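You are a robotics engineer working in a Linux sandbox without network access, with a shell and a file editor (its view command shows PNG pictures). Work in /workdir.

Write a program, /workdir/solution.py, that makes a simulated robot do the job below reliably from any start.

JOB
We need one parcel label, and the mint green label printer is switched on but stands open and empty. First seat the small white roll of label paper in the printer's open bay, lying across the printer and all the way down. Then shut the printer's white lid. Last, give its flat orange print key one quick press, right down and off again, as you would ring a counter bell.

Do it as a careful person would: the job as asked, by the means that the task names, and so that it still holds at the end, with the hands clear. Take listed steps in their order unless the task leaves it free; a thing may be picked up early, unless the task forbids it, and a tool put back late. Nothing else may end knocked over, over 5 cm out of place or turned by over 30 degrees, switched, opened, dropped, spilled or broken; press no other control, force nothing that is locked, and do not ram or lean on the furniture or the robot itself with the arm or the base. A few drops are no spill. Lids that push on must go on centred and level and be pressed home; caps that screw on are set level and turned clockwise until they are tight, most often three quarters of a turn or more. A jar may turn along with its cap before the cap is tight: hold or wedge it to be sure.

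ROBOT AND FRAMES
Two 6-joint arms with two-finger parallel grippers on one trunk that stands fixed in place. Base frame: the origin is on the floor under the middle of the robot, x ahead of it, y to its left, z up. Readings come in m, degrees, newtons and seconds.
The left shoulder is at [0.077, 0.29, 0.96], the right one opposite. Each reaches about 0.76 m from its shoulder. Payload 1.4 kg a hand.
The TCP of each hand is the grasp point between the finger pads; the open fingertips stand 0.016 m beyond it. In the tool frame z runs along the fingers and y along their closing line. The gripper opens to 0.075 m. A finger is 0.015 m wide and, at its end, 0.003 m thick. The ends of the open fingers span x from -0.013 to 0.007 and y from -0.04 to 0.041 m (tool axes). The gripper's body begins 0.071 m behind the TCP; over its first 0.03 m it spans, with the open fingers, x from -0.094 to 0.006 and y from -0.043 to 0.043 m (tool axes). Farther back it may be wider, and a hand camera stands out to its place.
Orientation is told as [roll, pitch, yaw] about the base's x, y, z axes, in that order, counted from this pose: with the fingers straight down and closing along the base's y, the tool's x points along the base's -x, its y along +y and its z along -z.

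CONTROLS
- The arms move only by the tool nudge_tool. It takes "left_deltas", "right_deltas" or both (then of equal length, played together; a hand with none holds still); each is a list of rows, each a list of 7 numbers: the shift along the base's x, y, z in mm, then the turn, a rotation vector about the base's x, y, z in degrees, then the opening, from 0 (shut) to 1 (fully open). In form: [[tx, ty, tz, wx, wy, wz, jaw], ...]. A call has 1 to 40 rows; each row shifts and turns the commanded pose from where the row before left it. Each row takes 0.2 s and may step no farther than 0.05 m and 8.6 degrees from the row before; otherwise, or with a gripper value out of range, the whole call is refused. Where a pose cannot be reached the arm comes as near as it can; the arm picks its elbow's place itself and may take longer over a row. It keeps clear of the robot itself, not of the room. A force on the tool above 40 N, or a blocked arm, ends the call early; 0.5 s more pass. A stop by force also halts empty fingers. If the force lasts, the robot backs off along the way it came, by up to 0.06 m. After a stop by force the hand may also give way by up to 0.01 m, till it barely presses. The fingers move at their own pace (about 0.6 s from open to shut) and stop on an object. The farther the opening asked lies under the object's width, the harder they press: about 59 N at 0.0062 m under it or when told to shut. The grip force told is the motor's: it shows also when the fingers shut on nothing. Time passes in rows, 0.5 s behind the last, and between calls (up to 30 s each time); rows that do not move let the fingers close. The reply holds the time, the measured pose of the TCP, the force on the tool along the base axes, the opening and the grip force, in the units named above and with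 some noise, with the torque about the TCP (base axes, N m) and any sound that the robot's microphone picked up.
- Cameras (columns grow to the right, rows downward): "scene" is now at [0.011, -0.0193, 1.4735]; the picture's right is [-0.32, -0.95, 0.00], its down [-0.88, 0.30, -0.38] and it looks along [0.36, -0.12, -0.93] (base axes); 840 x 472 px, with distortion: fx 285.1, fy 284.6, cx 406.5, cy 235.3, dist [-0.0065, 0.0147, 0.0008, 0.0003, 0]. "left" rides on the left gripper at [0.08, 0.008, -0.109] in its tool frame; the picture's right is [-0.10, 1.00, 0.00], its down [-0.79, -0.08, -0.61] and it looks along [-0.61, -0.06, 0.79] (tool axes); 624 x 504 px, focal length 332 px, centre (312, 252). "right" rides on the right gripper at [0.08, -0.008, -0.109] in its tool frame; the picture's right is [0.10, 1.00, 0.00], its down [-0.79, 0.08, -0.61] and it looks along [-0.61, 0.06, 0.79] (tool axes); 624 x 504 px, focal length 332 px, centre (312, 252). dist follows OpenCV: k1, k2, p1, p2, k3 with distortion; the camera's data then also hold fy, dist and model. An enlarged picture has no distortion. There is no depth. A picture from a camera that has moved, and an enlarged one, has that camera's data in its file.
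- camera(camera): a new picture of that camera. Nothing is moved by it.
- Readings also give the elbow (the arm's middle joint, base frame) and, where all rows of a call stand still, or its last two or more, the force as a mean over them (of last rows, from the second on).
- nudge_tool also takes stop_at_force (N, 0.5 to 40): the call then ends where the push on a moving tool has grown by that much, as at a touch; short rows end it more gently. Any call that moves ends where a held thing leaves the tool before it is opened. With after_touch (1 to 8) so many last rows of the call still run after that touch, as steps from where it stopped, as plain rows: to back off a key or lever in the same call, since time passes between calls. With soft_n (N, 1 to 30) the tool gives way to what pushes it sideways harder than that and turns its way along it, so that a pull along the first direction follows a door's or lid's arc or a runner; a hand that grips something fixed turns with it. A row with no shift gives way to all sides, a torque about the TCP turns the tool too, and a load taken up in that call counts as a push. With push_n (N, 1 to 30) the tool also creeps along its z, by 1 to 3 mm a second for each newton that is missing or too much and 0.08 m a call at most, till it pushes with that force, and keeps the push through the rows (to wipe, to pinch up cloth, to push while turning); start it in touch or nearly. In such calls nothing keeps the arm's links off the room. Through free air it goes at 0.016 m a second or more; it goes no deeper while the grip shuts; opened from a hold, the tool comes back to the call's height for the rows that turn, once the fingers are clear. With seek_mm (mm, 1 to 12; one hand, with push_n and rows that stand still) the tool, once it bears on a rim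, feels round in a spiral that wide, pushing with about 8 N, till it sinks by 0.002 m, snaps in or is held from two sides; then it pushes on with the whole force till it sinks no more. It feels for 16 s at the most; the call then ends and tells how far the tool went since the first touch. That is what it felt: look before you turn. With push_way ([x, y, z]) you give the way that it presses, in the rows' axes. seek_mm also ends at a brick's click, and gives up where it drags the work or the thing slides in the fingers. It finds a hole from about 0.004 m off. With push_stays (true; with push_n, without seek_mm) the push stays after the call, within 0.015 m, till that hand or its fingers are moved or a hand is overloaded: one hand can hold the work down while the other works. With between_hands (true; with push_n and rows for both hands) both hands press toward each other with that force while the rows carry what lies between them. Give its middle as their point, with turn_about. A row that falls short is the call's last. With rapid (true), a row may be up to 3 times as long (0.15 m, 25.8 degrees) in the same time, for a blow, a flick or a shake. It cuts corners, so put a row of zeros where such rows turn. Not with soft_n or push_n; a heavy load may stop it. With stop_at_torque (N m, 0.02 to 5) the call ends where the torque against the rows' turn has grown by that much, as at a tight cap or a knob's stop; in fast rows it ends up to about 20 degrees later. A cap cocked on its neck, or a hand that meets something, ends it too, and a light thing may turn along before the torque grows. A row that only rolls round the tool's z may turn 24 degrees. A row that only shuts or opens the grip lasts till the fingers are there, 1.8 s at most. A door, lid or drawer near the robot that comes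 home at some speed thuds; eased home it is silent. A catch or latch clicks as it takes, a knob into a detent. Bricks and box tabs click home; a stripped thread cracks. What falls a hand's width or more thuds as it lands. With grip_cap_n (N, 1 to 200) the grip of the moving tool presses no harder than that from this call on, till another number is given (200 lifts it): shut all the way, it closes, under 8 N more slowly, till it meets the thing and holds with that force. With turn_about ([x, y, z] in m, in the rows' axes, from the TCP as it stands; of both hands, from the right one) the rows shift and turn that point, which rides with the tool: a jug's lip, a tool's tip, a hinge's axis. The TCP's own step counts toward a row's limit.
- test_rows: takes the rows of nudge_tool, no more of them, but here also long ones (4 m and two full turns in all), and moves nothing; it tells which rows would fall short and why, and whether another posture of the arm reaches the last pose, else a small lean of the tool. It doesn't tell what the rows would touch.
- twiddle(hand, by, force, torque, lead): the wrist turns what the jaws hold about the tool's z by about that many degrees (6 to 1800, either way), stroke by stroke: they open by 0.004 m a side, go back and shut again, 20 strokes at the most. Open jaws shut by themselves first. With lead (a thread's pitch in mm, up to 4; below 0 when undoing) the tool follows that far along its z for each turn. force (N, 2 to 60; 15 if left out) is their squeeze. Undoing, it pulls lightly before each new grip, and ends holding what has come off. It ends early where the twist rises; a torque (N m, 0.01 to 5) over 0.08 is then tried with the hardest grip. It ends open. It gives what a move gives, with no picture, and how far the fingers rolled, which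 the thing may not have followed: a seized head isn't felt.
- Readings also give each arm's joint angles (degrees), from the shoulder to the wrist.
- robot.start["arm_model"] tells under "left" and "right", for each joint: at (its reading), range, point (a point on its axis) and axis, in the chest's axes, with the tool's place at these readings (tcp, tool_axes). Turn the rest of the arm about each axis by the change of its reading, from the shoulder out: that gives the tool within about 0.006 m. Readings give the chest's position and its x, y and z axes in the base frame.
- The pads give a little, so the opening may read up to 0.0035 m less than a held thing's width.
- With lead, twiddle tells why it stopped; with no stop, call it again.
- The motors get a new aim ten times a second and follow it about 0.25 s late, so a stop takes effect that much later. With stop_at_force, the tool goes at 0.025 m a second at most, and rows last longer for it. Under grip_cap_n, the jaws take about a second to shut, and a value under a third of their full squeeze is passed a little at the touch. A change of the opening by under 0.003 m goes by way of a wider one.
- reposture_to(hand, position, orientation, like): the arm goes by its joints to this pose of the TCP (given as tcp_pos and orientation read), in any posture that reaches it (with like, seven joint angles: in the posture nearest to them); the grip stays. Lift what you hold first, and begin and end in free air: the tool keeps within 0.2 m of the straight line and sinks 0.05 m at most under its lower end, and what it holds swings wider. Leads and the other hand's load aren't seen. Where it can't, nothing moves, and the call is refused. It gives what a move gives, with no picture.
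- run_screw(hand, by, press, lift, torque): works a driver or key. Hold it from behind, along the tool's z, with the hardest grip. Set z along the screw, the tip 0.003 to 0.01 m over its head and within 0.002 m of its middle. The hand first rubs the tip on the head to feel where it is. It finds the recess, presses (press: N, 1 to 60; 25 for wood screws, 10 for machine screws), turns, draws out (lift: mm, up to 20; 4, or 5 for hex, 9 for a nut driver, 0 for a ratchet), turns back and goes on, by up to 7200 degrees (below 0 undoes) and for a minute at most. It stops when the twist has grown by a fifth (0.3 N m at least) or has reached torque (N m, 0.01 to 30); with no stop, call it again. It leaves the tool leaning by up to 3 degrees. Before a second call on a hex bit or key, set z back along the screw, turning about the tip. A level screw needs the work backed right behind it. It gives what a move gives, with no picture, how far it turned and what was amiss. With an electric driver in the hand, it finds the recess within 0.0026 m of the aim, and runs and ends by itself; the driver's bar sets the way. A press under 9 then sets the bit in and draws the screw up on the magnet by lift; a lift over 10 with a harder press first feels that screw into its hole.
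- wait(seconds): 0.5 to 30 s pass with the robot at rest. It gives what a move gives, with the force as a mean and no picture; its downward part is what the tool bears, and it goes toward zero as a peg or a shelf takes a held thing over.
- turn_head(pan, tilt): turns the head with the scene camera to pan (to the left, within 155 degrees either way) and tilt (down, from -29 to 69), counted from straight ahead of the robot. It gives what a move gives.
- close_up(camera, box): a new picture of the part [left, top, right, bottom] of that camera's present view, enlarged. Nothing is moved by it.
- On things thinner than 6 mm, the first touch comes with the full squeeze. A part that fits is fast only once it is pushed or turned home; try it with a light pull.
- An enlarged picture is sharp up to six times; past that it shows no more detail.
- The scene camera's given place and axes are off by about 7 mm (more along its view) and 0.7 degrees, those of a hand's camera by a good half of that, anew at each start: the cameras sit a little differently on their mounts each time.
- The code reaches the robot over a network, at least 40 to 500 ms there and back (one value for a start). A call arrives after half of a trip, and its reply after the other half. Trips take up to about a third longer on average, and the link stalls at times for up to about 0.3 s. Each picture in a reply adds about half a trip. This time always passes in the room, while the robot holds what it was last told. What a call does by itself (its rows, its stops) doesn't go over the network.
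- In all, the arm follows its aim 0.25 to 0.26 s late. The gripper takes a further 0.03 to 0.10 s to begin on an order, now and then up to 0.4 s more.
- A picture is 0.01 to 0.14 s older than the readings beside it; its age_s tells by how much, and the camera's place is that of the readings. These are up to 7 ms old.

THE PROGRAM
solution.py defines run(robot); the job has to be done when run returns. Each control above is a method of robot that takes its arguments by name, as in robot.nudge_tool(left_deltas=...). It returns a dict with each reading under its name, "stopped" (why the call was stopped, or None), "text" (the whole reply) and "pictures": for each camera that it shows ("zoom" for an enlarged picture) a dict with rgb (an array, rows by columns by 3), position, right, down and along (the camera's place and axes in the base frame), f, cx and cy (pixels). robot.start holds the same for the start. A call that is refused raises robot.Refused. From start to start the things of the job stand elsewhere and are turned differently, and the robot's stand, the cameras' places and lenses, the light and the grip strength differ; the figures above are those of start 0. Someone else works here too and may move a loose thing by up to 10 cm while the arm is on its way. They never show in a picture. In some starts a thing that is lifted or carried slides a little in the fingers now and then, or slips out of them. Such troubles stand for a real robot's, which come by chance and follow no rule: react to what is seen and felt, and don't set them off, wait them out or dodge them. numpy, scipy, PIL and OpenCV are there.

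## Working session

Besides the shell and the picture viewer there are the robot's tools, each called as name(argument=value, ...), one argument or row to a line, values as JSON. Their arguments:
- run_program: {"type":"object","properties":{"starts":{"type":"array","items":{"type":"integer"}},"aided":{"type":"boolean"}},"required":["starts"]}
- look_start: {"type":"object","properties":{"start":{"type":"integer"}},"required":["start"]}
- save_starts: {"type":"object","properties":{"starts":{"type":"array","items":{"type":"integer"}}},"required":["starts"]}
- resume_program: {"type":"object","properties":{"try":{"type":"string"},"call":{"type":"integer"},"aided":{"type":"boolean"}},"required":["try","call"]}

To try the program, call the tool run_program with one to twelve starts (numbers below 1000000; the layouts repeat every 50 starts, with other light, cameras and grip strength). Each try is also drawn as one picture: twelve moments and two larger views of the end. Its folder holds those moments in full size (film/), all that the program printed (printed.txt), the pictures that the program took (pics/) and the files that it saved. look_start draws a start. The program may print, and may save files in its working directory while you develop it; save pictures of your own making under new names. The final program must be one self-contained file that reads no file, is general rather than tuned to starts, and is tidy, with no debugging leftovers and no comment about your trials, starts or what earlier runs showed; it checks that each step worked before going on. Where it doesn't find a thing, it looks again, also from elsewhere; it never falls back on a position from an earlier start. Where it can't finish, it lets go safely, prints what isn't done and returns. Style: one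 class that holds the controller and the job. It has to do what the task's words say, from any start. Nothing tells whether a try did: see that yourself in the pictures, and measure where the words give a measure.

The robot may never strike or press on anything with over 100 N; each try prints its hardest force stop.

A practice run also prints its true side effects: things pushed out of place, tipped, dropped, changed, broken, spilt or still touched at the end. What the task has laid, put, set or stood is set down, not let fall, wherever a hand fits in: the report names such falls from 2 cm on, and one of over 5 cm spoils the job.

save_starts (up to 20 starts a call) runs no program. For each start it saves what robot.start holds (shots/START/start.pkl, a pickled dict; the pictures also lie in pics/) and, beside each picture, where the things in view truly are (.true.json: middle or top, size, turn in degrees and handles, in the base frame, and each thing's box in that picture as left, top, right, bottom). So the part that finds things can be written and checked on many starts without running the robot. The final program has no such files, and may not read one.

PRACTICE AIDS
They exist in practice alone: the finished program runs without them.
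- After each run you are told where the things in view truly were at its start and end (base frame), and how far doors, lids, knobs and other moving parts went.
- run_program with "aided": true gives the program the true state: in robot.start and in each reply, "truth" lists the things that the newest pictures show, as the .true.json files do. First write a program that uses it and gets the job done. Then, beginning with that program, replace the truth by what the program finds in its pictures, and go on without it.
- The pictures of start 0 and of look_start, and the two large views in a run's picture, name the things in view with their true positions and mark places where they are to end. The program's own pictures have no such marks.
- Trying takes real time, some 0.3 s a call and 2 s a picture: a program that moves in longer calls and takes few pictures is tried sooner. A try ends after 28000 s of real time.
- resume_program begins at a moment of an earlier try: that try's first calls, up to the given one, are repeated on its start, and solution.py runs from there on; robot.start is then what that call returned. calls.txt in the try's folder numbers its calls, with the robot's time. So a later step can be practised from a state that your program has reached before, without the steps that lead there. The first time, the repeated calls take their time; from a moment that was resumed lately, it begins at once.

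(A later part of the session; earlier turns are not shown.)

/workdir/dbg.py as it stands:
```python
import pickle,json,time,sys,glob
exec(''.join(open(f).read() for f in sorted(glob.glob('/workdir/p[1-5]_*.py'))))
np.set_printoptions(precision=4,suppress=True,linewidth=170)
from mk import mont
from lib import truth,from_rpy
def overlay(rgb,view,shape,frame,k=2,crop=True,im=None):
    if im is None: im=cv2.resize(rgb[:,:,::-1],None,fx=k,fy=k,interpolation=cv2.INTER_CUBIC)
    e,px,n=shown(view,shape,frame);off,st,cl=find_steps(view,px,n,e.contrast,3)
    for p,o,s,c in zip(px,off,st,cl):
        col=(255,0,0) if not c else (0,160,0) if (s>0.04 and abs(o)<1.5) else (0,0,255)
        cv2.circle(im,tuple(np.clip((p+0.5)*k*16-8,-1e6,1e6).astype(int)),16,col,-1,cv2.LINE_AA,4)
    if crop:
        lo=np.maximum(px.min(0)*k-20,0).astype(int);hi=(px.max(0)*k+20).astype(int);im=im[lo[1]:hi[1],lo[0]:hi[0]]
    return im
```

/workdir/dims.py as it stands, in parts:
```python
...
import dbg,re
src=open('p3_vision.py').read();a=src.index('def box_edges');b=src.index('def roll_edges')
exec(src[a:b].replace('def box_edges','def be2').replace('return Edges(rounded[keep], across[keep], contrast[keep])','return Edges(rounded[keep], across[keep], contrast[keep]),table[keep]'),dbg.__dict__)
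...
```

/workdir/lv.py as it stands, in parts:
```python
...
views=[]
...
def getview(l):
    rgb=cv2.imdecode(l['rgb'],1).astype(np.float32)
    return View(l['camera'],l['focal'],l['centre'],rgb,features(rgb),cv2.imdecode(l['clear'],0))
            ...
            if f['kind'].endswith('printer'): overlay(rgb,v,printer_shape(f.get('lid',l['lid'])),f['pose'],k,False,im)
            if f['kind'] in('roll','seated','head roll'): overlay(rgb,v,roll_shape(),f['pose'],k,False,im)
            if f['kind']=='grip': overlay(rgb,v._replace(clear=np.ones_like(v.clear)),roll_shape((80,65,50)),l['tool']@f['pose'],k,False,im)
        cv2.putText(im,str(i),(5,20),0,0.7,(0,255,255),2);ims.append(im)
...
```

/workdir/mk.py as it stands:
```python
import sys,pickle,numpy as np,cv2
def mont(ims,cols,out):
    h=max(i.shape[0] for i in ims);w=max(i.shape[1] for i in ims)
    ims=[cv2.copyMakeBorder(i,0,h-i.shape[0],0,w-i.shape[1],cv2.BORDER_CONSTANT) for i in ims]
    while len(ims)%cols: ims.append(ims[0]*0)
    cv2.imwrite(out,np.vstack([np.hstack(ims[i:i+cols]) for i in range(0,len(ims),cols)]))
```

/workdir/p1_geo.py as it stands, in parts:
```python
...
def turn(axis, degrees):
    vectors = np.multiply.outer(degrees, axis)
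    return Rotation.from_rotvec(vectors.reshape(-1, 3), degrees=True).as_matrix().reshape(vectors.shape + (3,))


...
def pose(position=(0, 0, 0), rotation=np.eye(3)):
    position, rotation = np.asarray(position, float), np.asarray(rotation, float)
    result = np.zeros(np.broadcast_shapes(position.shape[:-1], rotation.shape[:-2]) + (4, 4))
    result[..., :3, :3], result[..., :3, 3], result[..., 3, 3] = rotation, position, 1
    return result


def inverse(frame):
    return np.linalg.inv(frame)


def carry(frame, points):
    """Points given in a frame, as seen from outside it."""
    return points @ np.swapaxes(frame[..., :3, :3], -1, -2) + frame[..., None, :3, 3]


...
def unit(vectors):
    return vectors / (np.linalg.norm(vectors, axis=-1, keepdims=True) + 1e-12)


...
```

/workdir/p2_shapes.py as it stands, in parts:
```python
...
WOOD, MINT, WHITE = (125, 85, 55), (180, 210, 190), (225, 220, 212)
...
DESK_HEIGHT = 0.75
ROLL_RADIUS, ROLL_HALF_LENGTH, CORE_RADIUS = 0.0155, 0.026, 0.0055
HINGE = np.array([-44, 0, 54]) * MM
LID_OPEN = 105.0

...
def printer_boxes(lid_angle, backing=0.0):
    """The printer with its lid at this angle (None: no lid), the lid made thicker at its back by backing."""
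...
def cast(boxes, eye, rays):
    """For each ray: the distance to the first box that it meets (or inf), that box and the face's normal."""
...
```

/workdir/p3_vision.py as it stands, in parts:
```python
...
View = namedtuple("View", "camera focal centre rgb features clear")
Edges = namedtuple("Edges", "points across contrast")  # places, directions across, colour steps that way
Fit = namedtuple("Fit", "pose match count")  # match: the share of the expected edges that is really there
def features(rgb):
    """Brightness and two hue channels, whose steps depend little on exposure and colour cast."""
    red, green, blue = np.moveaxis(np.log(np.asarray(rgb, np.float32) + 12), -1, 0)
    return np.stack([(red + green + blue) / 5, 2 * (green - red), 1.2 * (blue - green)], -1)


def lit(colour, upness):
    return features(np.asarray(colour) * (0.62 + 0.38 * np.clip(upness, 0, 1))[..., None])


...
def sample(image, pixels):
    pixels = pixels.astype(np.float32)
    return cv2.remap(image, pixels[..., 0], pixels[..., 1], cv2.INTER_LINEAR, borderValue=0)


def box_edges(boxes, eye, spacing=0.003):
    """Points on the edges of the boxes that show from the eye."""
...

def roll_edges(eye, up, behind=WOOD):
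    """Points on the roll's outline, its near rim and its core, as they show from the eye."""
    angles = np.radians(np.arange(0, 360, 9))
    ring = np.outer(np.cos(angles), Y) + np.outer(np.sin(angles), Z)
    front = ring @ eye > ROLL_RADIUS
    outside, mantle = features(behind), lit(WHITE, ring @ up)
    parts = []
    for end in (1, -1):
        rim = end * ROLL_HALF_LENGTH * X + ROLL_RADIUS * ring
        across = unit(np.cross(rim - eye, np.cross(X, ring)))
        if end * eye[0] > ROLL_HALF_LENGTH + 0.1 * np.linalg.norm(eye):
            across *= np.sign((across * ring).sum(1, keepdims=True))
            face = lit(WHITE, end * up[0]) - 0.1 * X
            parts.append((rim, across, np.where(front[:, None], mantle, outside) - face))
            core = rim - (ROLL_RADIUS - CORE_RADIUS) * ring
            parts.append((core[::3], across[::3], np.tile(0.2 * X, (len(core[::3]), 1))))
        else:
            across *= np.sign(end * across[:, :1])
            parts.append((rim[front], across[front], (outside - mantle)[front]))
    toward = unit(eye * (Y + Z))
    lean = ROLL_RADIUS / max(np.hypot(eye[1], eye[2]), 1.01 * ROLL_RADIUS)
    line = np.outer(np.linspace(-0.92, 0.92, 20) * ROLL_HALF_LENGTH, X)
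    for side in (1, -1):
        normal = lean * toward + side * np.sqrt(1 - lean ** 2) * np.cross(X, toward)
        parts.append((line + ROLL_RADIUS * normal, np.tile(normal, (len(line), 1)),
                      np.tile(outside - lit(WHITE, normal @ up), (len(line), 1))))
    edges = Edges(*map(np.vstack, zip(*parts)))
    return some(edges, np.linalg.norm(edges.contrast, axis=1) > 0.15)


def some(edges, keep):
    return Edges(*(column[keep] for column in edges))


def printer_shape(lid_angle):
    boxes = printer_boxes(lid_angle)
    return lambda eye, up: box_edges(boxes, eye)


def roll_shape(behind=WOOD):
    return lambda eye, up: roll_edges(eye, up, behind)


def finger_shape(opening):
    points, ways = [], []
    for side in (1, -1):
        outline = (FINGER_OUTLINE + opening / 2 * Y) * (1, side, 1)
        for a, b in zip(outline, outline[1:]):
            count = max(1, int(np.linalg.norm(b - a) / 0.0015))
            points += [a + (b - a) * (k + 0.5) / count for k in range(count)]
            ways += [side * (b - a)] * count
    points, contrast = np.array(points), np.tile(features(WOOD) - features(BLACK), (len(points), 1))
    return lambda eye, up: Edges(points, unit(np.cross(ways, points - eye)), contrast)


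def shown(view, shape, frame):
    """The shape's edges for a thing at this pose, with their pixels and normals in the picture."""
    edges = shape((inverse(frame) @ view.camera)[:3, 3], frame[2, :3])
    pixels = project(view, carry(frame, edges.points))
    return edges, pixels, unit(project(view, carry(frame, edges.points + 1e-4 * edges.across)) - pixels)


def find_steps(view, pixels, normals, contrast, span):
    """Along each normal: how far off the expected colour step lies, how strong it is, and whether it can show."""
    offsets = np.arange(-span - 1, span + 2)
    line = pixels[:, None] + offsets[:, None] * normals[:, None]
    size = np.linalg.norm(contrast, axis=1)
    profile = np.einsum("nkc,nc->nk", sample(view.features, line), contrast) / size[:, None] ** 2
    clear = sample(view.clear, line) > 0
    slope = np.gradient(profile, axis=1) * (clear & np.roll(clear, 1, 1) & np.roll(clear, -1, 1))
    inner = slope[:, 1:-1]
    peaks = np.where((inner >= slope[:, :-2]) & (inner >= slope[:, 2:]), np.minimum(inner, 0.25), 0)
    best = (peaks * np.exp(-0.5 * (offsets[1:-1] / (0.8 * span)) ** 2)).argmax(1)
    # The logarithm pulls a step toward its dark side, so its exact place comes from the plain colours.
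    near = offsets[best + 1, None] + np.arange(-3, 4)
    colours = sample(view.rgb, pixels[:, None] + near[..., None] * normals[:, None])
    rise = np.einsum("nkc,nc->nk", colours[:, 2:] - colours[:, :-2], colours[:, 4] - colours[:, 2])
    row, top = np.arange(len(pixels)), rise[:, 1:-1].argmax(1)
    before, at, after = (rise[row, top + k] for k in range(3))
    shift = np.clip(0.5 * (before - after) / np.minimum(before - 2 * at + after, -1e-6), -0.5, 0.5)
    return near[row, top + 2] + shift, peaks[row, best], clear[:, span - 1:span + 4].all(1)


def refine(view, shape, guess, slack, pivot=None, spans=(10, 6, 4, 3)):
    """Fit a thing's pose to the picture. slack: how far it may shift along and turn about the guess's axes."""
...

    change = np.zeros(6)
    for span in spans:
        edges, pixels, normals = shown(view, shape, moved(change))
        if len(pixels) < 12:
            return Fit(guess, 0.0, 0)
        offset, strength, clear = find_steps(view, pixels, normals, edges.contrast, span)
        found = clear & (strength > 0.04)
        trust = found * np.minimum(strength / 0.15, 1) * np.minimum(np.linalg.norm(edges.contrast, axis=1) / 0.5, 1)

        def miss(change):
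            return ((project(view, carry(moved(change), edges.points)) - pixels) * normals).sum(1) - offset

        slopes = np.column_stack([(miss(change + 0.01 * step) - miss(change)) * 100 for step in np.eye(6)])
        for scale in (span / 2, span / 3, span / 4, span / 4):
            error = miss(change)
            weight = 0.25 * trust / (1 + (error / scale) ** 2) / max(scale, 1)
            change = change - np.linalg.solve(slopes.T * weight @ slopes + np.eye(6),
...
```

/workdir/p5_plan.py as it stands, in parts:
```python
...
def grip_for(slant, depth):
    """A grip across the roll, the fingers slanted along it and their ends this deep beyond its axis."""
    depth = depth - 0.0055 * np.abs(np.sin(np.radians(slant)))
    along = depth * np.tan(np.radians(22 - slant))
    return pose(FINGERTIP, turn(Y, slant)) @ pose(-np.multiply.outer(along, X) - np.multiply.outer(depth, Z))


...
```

View /workdir/v/lv.png

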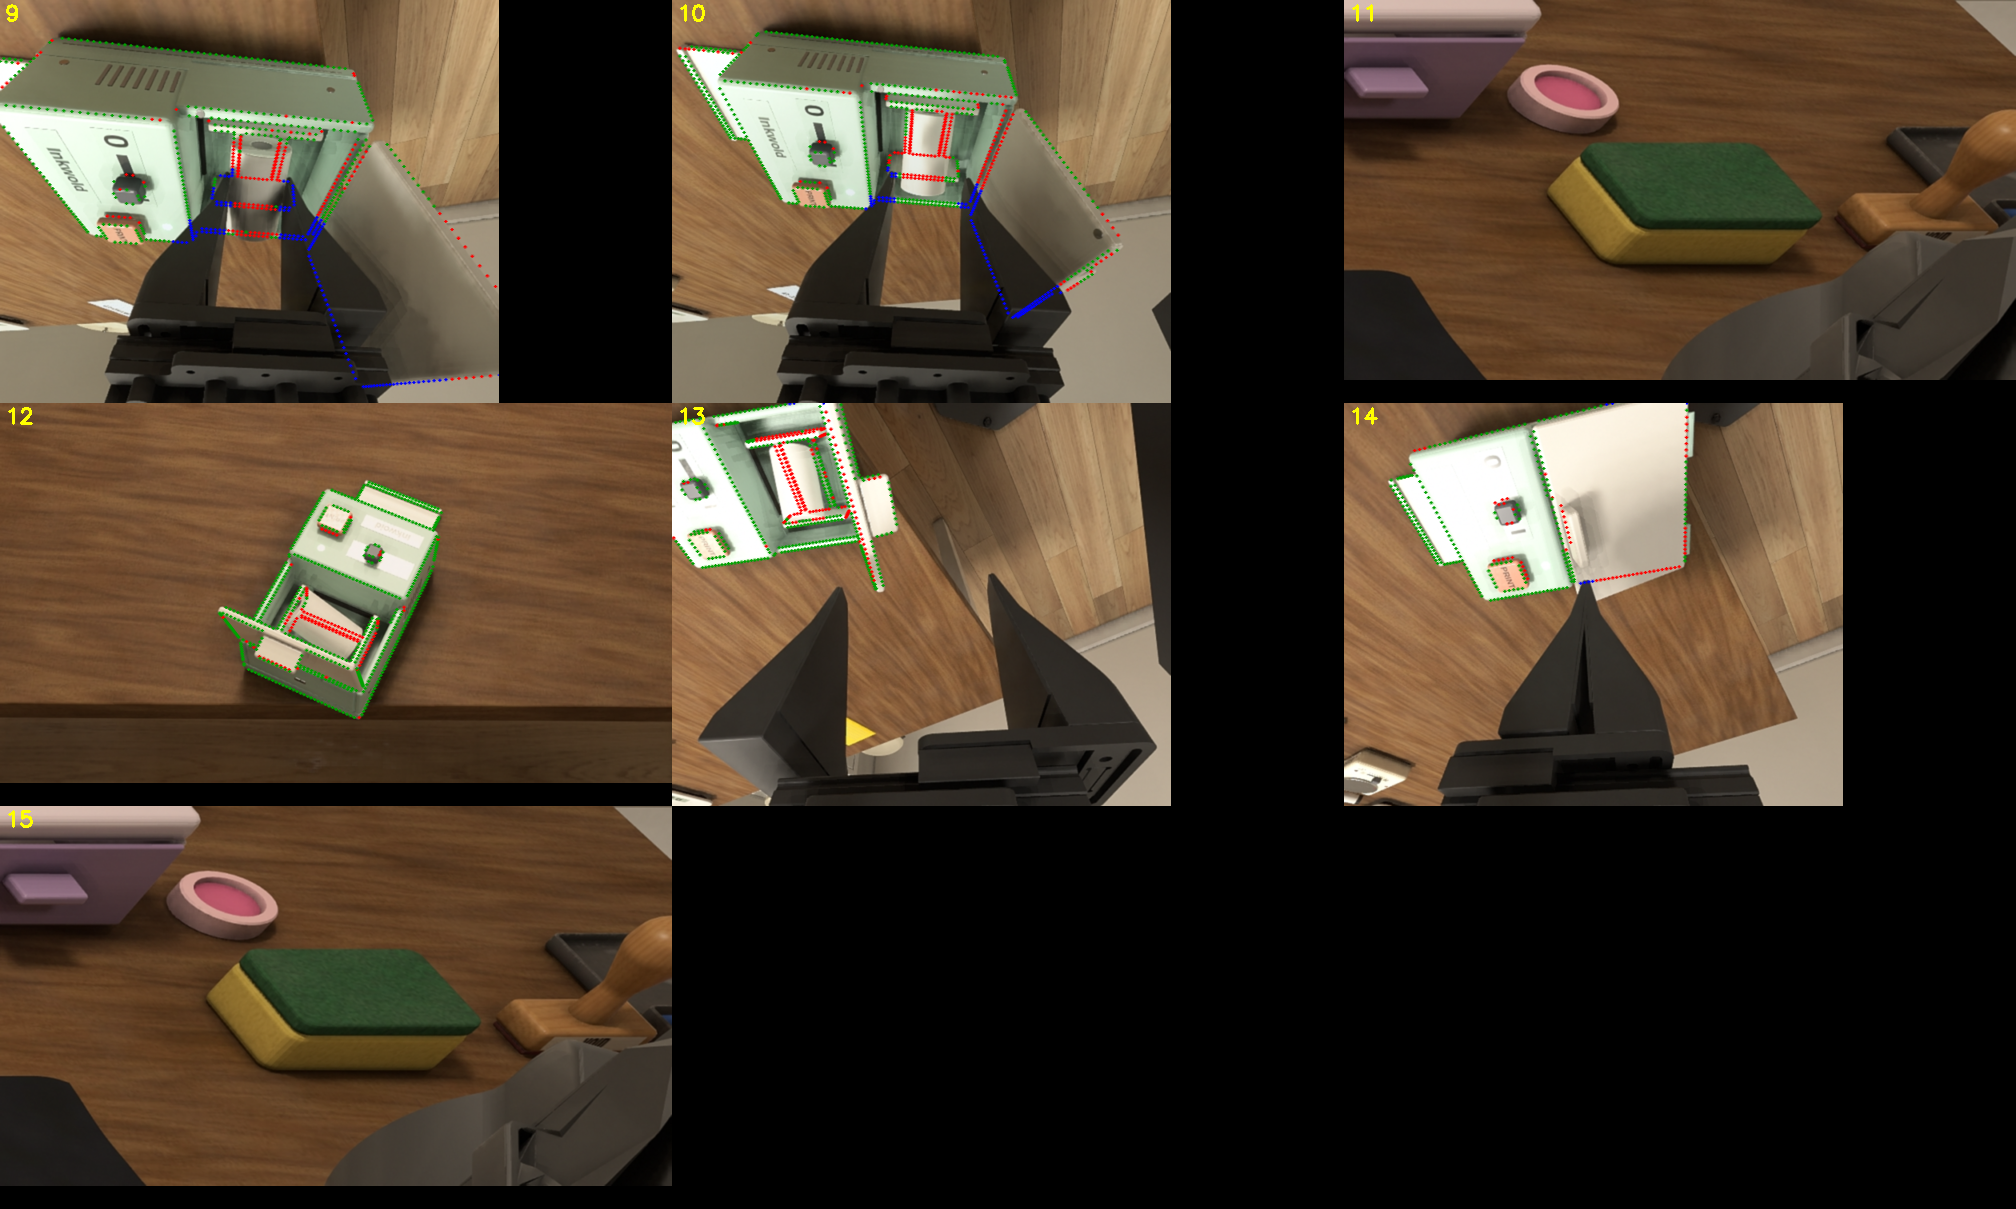

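```bash
cd /workdir; cut -c1-170 runs/014*/dev.txt | head -12; grep -h -A12 '"thermal' shots/10/pics/000_scene.true.json | tr -d ' \n' | cut -c1-400; echo; cat > rs.py <<'EOF'
import sys
sys.argv=['x','011']
from lv import *
import lv
G=roll_edges.__globals__
# how do radius and length show, given the pose from several views?
for i in (0,1,2):
    l,fs=views[i];v=getview(l);f=[x for x in fs if x['kind']=='roll'][0]['pose']
    for R in (15.5,15.75,16,16.25):
        G['ROLL_RADIUS']=R*1e-3
        ft=refine(v,roll_shape(),f,(0.02,0.02,0.02,0.01,4,8),spans=(4,3,3))
        e,px,n=shown(v,roll_shape(),ft.pose);off,st,cl=find_steps(v,px,n,e.contrast,3);ok=cl&(st>0.04)&(abs(off)<1.5)
        print(i,R,ft.pose[:3,3]*1e3,np.degrees(ft.pose[2,0]).round(2),'rms %.3f'%off[ok].std(),ok.sum())
EOF
python3 rs.py; python3 lv.py 014 4,5,7,8 1.5
```

```text
view 0 head 0 <0.13/52>
view 1 head 0 <0.93/643> head printer [391.1  -9.6 753.6] y-25.9 [0. 0.]
view 2 head 0 <0.90/98> head roll [ 444.3 -166.2  774.5] y29.5 [0. 0.]
  t23.7 r n13 d [ 179  265 -135] Fz -0.5 op 0.075    miss [-3.2 -0.9  0.9]
view 3 right 0.85 <0.86/96> roll [ 452.7 -161.6  767.6] y29.5 [-0.3 -0. ]
  t26.2 r n6 d [ 21   6 -60] Fz 0.2 op 0.0517    miss [-1.2 -0.4 -2.2]
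view 4 right 0.85 <0.87/97> roll [ 452.7 -162.4  767.4] y29.5 [ 0.1 -0. ]
  t28.2 r n3 d [  1   6 -35] Fz 1.0 op 0.0517    miss [-1.3 -0.6 -1. ]
  t29.8 r n1 d [0 0 0] Fz 1.2 op 0.0308 {'grip_cap_n': 40}  
  t32.1 r n8 d [ -5 -14  95] Fz -3.0 op 0.0306    miss [-0.5 -0.5 -1.3]
view 5 right 0.85 <0.73/81> grip [-1.2  0.  14.6] y-0.4 [-11.4  -0.1]
  t34.6 r n7 d [-55 163 -12] Fz 2.7 op 0.0306    miss [2.6 0.9 0.4]
{"time_s":0.0,"things":[{"name":"thermallabelroll","centre":[0.454,-0.162,0.766],"size":[0.052,0.031,0.031],"yaw":30.0,"tilt":0,"foot_top_z":[0.75,0.781],"box":[507,260,530,285]},{"name":"printerrollbay","top":[0.397,-0.005,0.762],"size":[0.058,0.06],"yaw":65.0},{"name":"printerrolllid","centre":[0.349,0.017,0.846],"handles":[[0.33,0.026,0.874]],"moves":"turns","axis":[-0.43,-0.9,0.0],"pivot":[0.3

0 15.5 [ 452.4962 -160.5808  767.1968] -0.23 rms 0.245 96
0 15.75 [ 453.4712 -159.9152  765.3617] 0.21 rms 0.252 97
0 16 [ 454.4321 -159.2592  763.562 ] 0.65 rms 0.321 98
0 16.25 [ 455.3671 -158.6145  761.7952] 1.04 rms 0.378 98
1 15.5 [ 452.5989 -162.5038  767.3452] 0.17 rms 0.458 96
1 15.75 [ 453.3938 -161.803   765.9326] 0.66 rms 0.353 96
1 16 [ 454.1885 -161.1143  764.5281] 1.14 rms 0.343 98
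1 16.25 [ 454.97   -160.4357  763.1423] 1.58 rms 0.334 98
2 15.5 [ 452.1986 -161.2981  767.2932] 0.25 rms 0.623 95
2 15.75 [ 453.097  -160.4858  766.0061] 0.77 rms 0.510 97
2 16 [ 453.9812 -159.6935  764.7559] 1.29 rms 0.453 99
2 16.25 [ 454.8312 -158.9419  763.5704] 1.69 rms 0.465 101
```

View /workdir/v/lv.png

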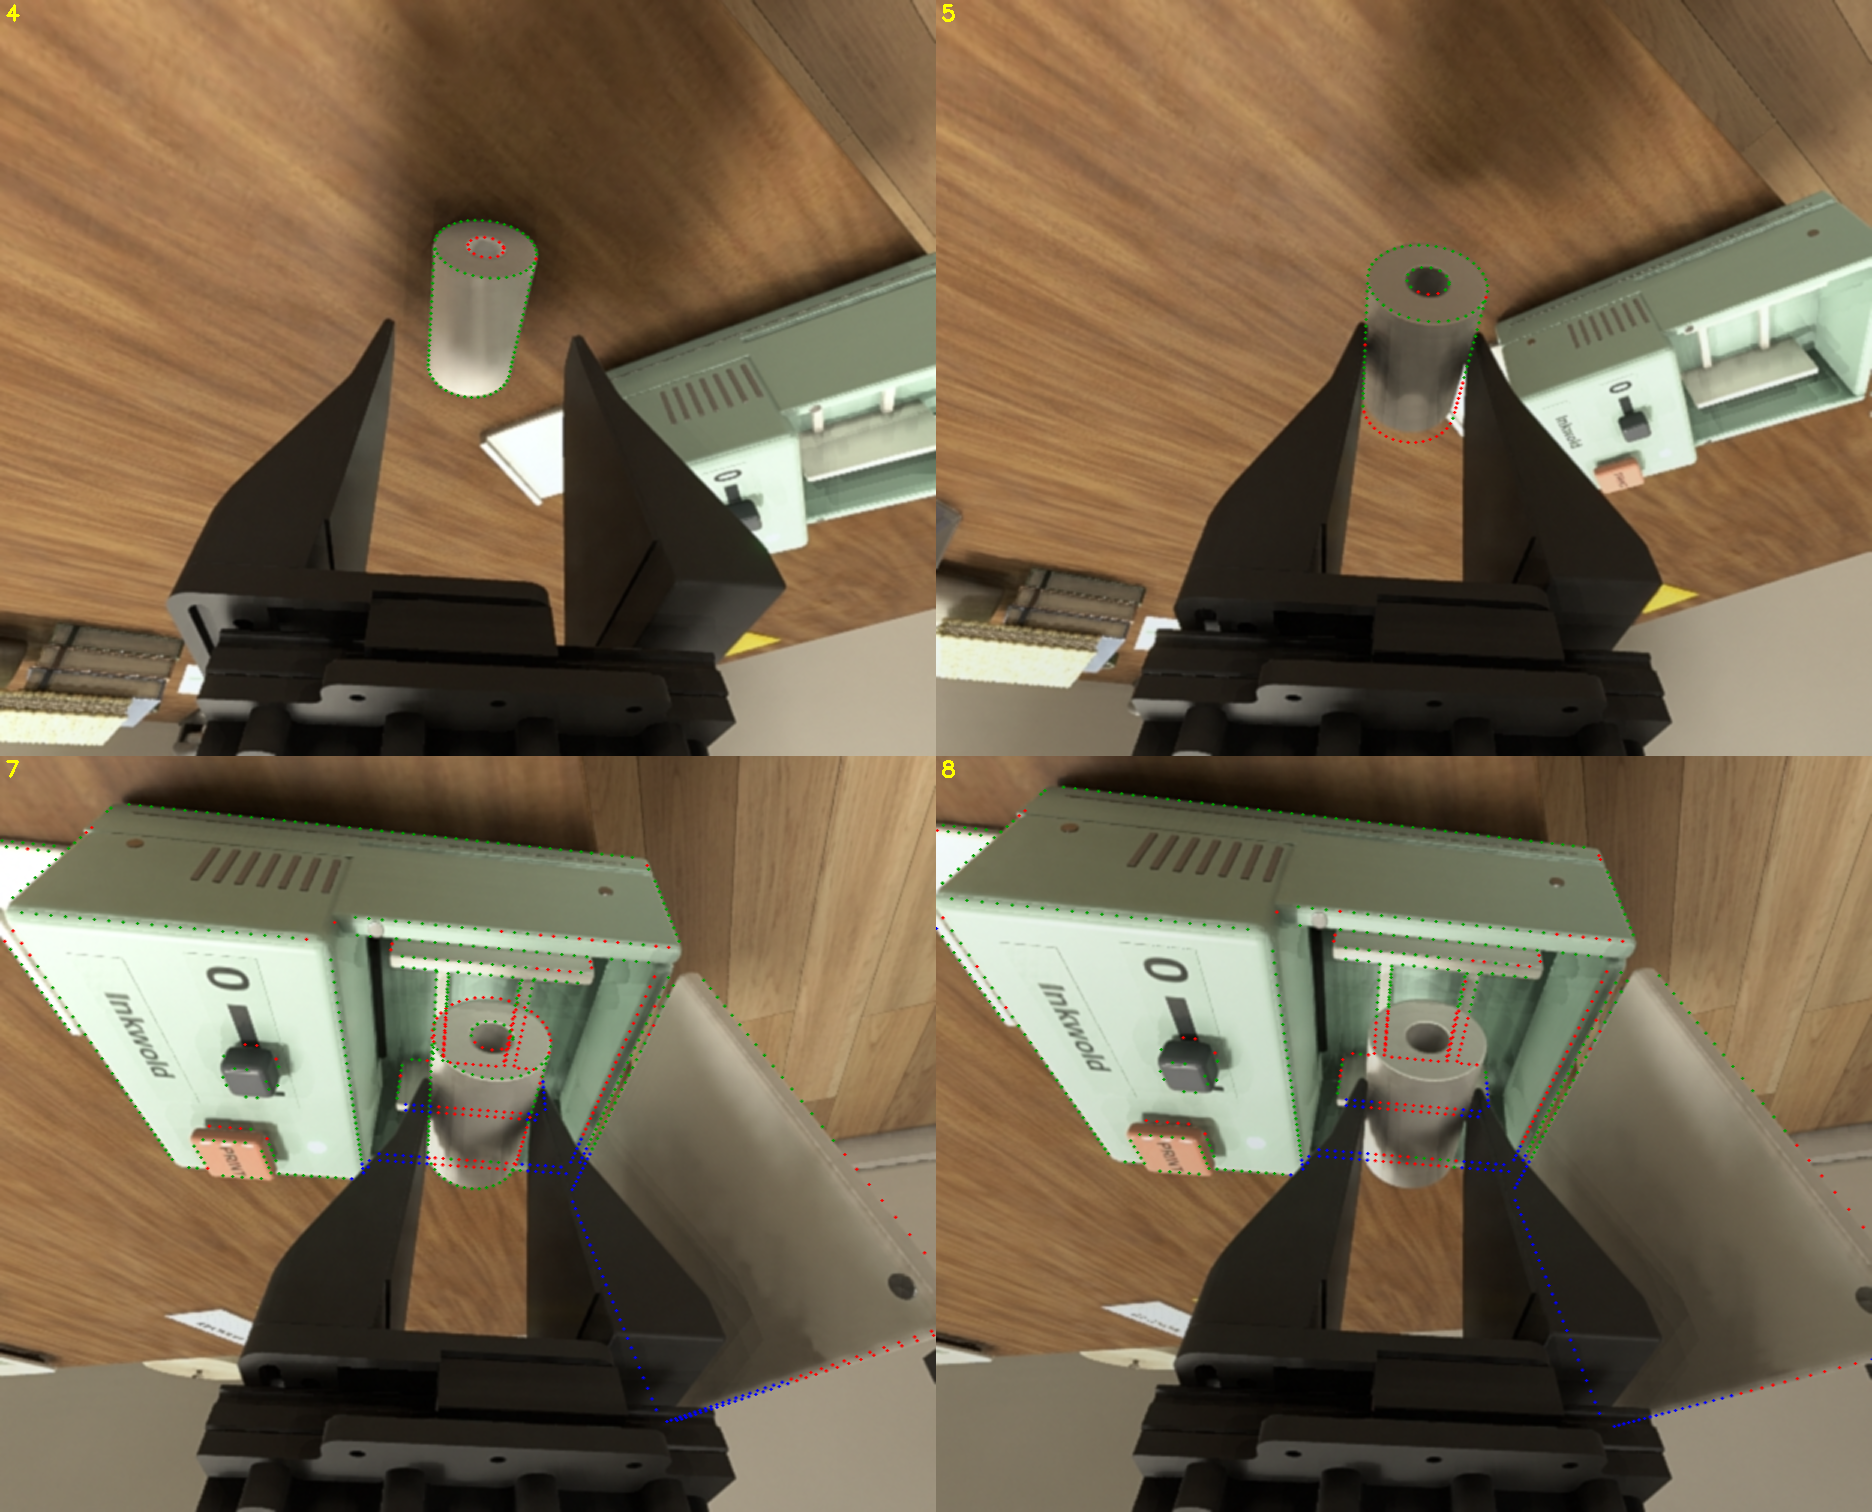

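```bash
cd /workdir; python3 - <<'EOF'
s=open('p3_vision.py').read()
s=s.replace('''Edges = namedtuple("Edges", "points across contrast")  # places, directions across, colour steps that way''',
'''Edges = namedtuple("Edges", "points across contrast")  # places, directions across, colour steps that way (or zeros)''')
a=s.index('def roll_edges');b=s.index('def some(')
s=s[:a]+'''def roll_edges(eye, up):
    """Points on the outline, the near rim and the core of the roll on the desk, as they show from the eye."""
    angles, radius = np.radians(np.arange(0, 360, 9)), ROLL_RADIUS + ROLL_WRAP
    ring = np.outer(np.cos(angles), Y) + np.outer(np.sin(angles), Z)
    front = ring @ eye > radius
    outside, mantle = features(WOOD), lit(WHITE, ring @ up)
    parts = []
    for end in (1, -1):
        rim = end * ROLL_HALF_LENGTH * X + radius * ring
        across = unit(np.cross(rim - eye, np.cross(X, ring)))
        if end * eye[0] > ROLL_HALF_LENGTH + 0.1 * np.linalg.norm(eye):
            across *= np.sign((across * ring).sum(1, keepdims=True))
            face = lit(WHITE, end * up[0]) - 0.16 * X
            parts.append((rim, across, np.where(front[:, None], mantle, outside) - face))
            core = rim - (radius - CORE_RADIUS) * ring
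            parts.append((core[::3], across[::3], np.tile(0.2 * X, (len(core[::3]), 1))))
        else:
            across *= np.sign(end * across[:, :1])
            parts.append((rim[front], across[front], (outside - mantle)[front]))
    toward = unit(eye * (Y + Z))
    lean = radius / max(np.hypot(eye[1], eye[2]), 1.01 * radius)
    line = np.outer(np.linspace(-0.92, 0.92, 20) * ROLL_HALF_LENGTH, X)
    for side in (1, -1):
        normal = lean * toward + side * np.sqrt(1 - lean ** 2) * np.cross(X, toward)
        parts.append((line + radius * normal, np.tile(normal, (len(line), 1)),
                      np.tile(outside - lit(WHITE, normal @ up), (len(line), 1))))
    return Edges(*map(np.vstack, zip(*parts)))


'''+s[b:]
a=s.index('def printer_shape');b=s.index('def finger_shape')
s=s[:a]+'''def printer_shape(lid_angle):
    """A shape gives the edges of a thing at a pose, as they show from an eye in the thing's frame."""
    boxes = printer_boxes(lid_angle)
    return lambda frame, eye: box_edges(boxes, eye)


def roll_on_desk(frame, eye):
    edges = roll_edges(eye, frame[2, :3])
    return some(edges, np.linalg.norm(edges.contrast, axis=1) > 0.15)


def roll_anywhere(frame, eye):
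    edges = roll_edges(eye, frame[2, :3])
    return edges._replace(contrast=0 * edges.contrast)


def roll_by_printer(printer, lid_angle):
    boxes = printer_boxes(lid_angle)

    def shape(frame, eye):
        edges, local = roll_anywhere(frame, eye), inverse(printer) @ frame
        sight = (edges.points - eye) @ local[:3, :3].T
        reach = cast(boxes, carry(local, eye[None])[0], unit(sight))[0]
        return some(edges, reach > np.linalg.norm(sight, axis=1) - 0.001)

    return shape


'''+s[b:]
s=s.replace("return lambda eye, up: Edges(points,","return lambda frame, eye: Edges(points,")
s=s.replace("edges = shape((inverse(frame) @ view.camera)[:3, 3], frame[2, :3])","edges = shape(frame, (inverse(frame) @ view.camera)[:3, 3])")
s=s.replace('''    size = np.linalg.norm(contrast, axis=1)
    profile = np.einsum("nkc,nc->nk", sample(view.features, line), contrast) / size[:, None] ** 2
    clear = sample(view.clear, line) > 0
    slope = np.gradient(profile, axis=1) * (clear & np.roll(clear, 1, 1) & np.roll(clear, -1, 1))
''','''    steps, clear = np.gradient(sample(view.features, line), axis=1), sample(view.clear, line) > 0
    if contrast.any():
        slope = np.einsum("nkc,nc->nk", steps, contrast) / (contrast ** 2).sum(1, keepdims=True)
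    else:
        slope = np.linalg.norm(steps, axis=2) / 0.5
    slope = slope * (clear & np.roll(clear, 1, 1) & np.roll(clear, -1, 1))
''')
s=s.replace('''        trust = found * np.minimum(strength / 0.15, 1) * np.minimum(np.linalg.norm(edges.contrast, axis=1) / 0.5, 1)
''','''        size = np.linalg.norm(edges.contrast, axis=1)
        trust = found * np.minimum(strength / 0.15, 1) * np.where(size > 0, np.minimum(size / 0.5, 1), 1)
''')
open('p3_vision.py','w').write(s)
s=open('p2_shapes.py').read()
s=s.replace("ROLL_RADIUS, ROLL_HALF_LENGTH, CORE_RADIUS = 0.0155, 0.026, 0.0055\n","ROLL_RADIUS, ROLL_HALF_LENGTH, CORE_RADIUS = 0.0155, 0.026, 0.0055\nROLL_WRAP = 0.0002  # the outermost turn of paper\n")
open('p2_shapes.py','w').write(s)
s=open('lv.py').read()
s=s.replace("if f['kind'] in('roll','seated','head roll'): overlay(rgb,v,roll_shape(),f['pose'],k,False,im)","if f['kind'] in('roll','head roll'): overlay(rgb,v,roll_on_desk,f['pose'],k,False,im)\n            if f['kind']=='seated': overlay(rgb,v,roll_by_printer(f['printer'],l['lid']),f['pose'],k,False,im)").replace("roll_shape((80,65,50))","roll_anywhere")
open('lv.py','w').write(s)
EOF
cat > g1.py <<'EOF'
import sys
from dbg import *
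def load(run):
    L=pickle.load(open(glob.glob(f'/workdir/runs/{run}*')[0]+'/log.pkl','rb'));views=[]
    for l in L:
        if l['kind']=='view': views.append((l,{}))
        elif views and 'pose' in l: views[-1][1][l['kind']]=l['pose']
    return views
def getview(l):
    rgb=cv2.imdecode(l['rgb'],1).astype(np.float32)
    return View(l['camera'],l['focal'],l['centre'],rgb,features(rgb),cv2.imdecode(l['clear'],0))
if __name__=='__main__':
  np.set_printoptions(precision=1)
  ims=[]
  for run in('011','014'):
    for i,(l,fs) in enumerate(load(run)):
        if l['grip'] is None: continue
        v=getview(l);v=v._replace(clear=np.ones_like(v.clear));t=time.time()
        g0=l['tool']@grip_for(10,0.0105)
        fits=[refine(v,roll_anywhere,g0@pose((a,0,b),turn(Y,c)),(0.008,0.0007,0.008,0.01,10,1.5)) for a in(-0.006,0,0.006) for b in(-0.005,0,0.005,0.01) for c in(-20,0,20)]
        fits.sort(key=lambda f:-f.match);f=fits[0];g=inverse(l['tool'])@f.pose
        print(run,i,'%.2f'%f.match,g[:3,3]*1e3,np.degrees(g[[1,2],0]),[round(float(x.match),2) for x in fits[1:9:2]],(inverse(fs['printer'])@f.pose)[:3,3]*1e3 if 'printer' in fs else '',round(time.time()-t,1))
        ims.append(overlay(v.rgb.astype(np.uint8),v,roll_anywhere,f.pose,2))
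  mont(ims,5,'v/g1.png')
EOF
python3 g1.py
```

```text
011 3 0.96 [-5.2  0.1  5.9] [  0.1 -13.3] [0.96, 0.96, 0.91, 0.81]  1.0
011 4 0.96 [-5.1  0.   5.8] [  0.1 -13.4] [0.96, 0.96, 0.72, 0.65] [ 1.8 -7.4 98.5] 1.4
011 5 0.95 [-5.1  0.   5.7] [  0.2 -13.3] [0.94, 0.94, 0.67, 0.62] [-2.   1.3 55.8] 1.8
011 6 0.94 [-5.   0.   5.6] [  0.2 -13.4] [0.93, 0.92, 0.68, 0.65] [-1.1  1.7 56.8] 1.2
011 7 0.88 [-5.8  0.2  3.6] [ 0.  15.7] [0.85, 0.69, 0.67, 0.61]  1.1
014 5 0.97 [-2.3  0.2 19. ] [ -0.  -15.8] [0.97, 0.97, 0.96, 0.66]  1.1
014 6 0.97 [-2.2  0.1 18.9] [  0.  -15.8] [0.97, 0.97, 0.97, 0.66] [-0.7 -3.4 89.7] 1.0
014 7 0.94 [-2.1  0.1 18.7] [ -0.2 -15.8] [0.94, 0.94, 0.84, 0.64] [-0.8  2.1 54.9] 1.3
014 8 0.96 [-2.1  0.1 18.6] [ -0.2 -15.8] [0.95, 0.95, 0.8, 0.63] [ 1.   5.6 53.5] 1.8
014 9 0.95 [-4.   0.2 16.5] [0.  5.1] [0.94, 0.72, 0.71, 0.64] [ 0.7  2.4 44. ] 1.7
```

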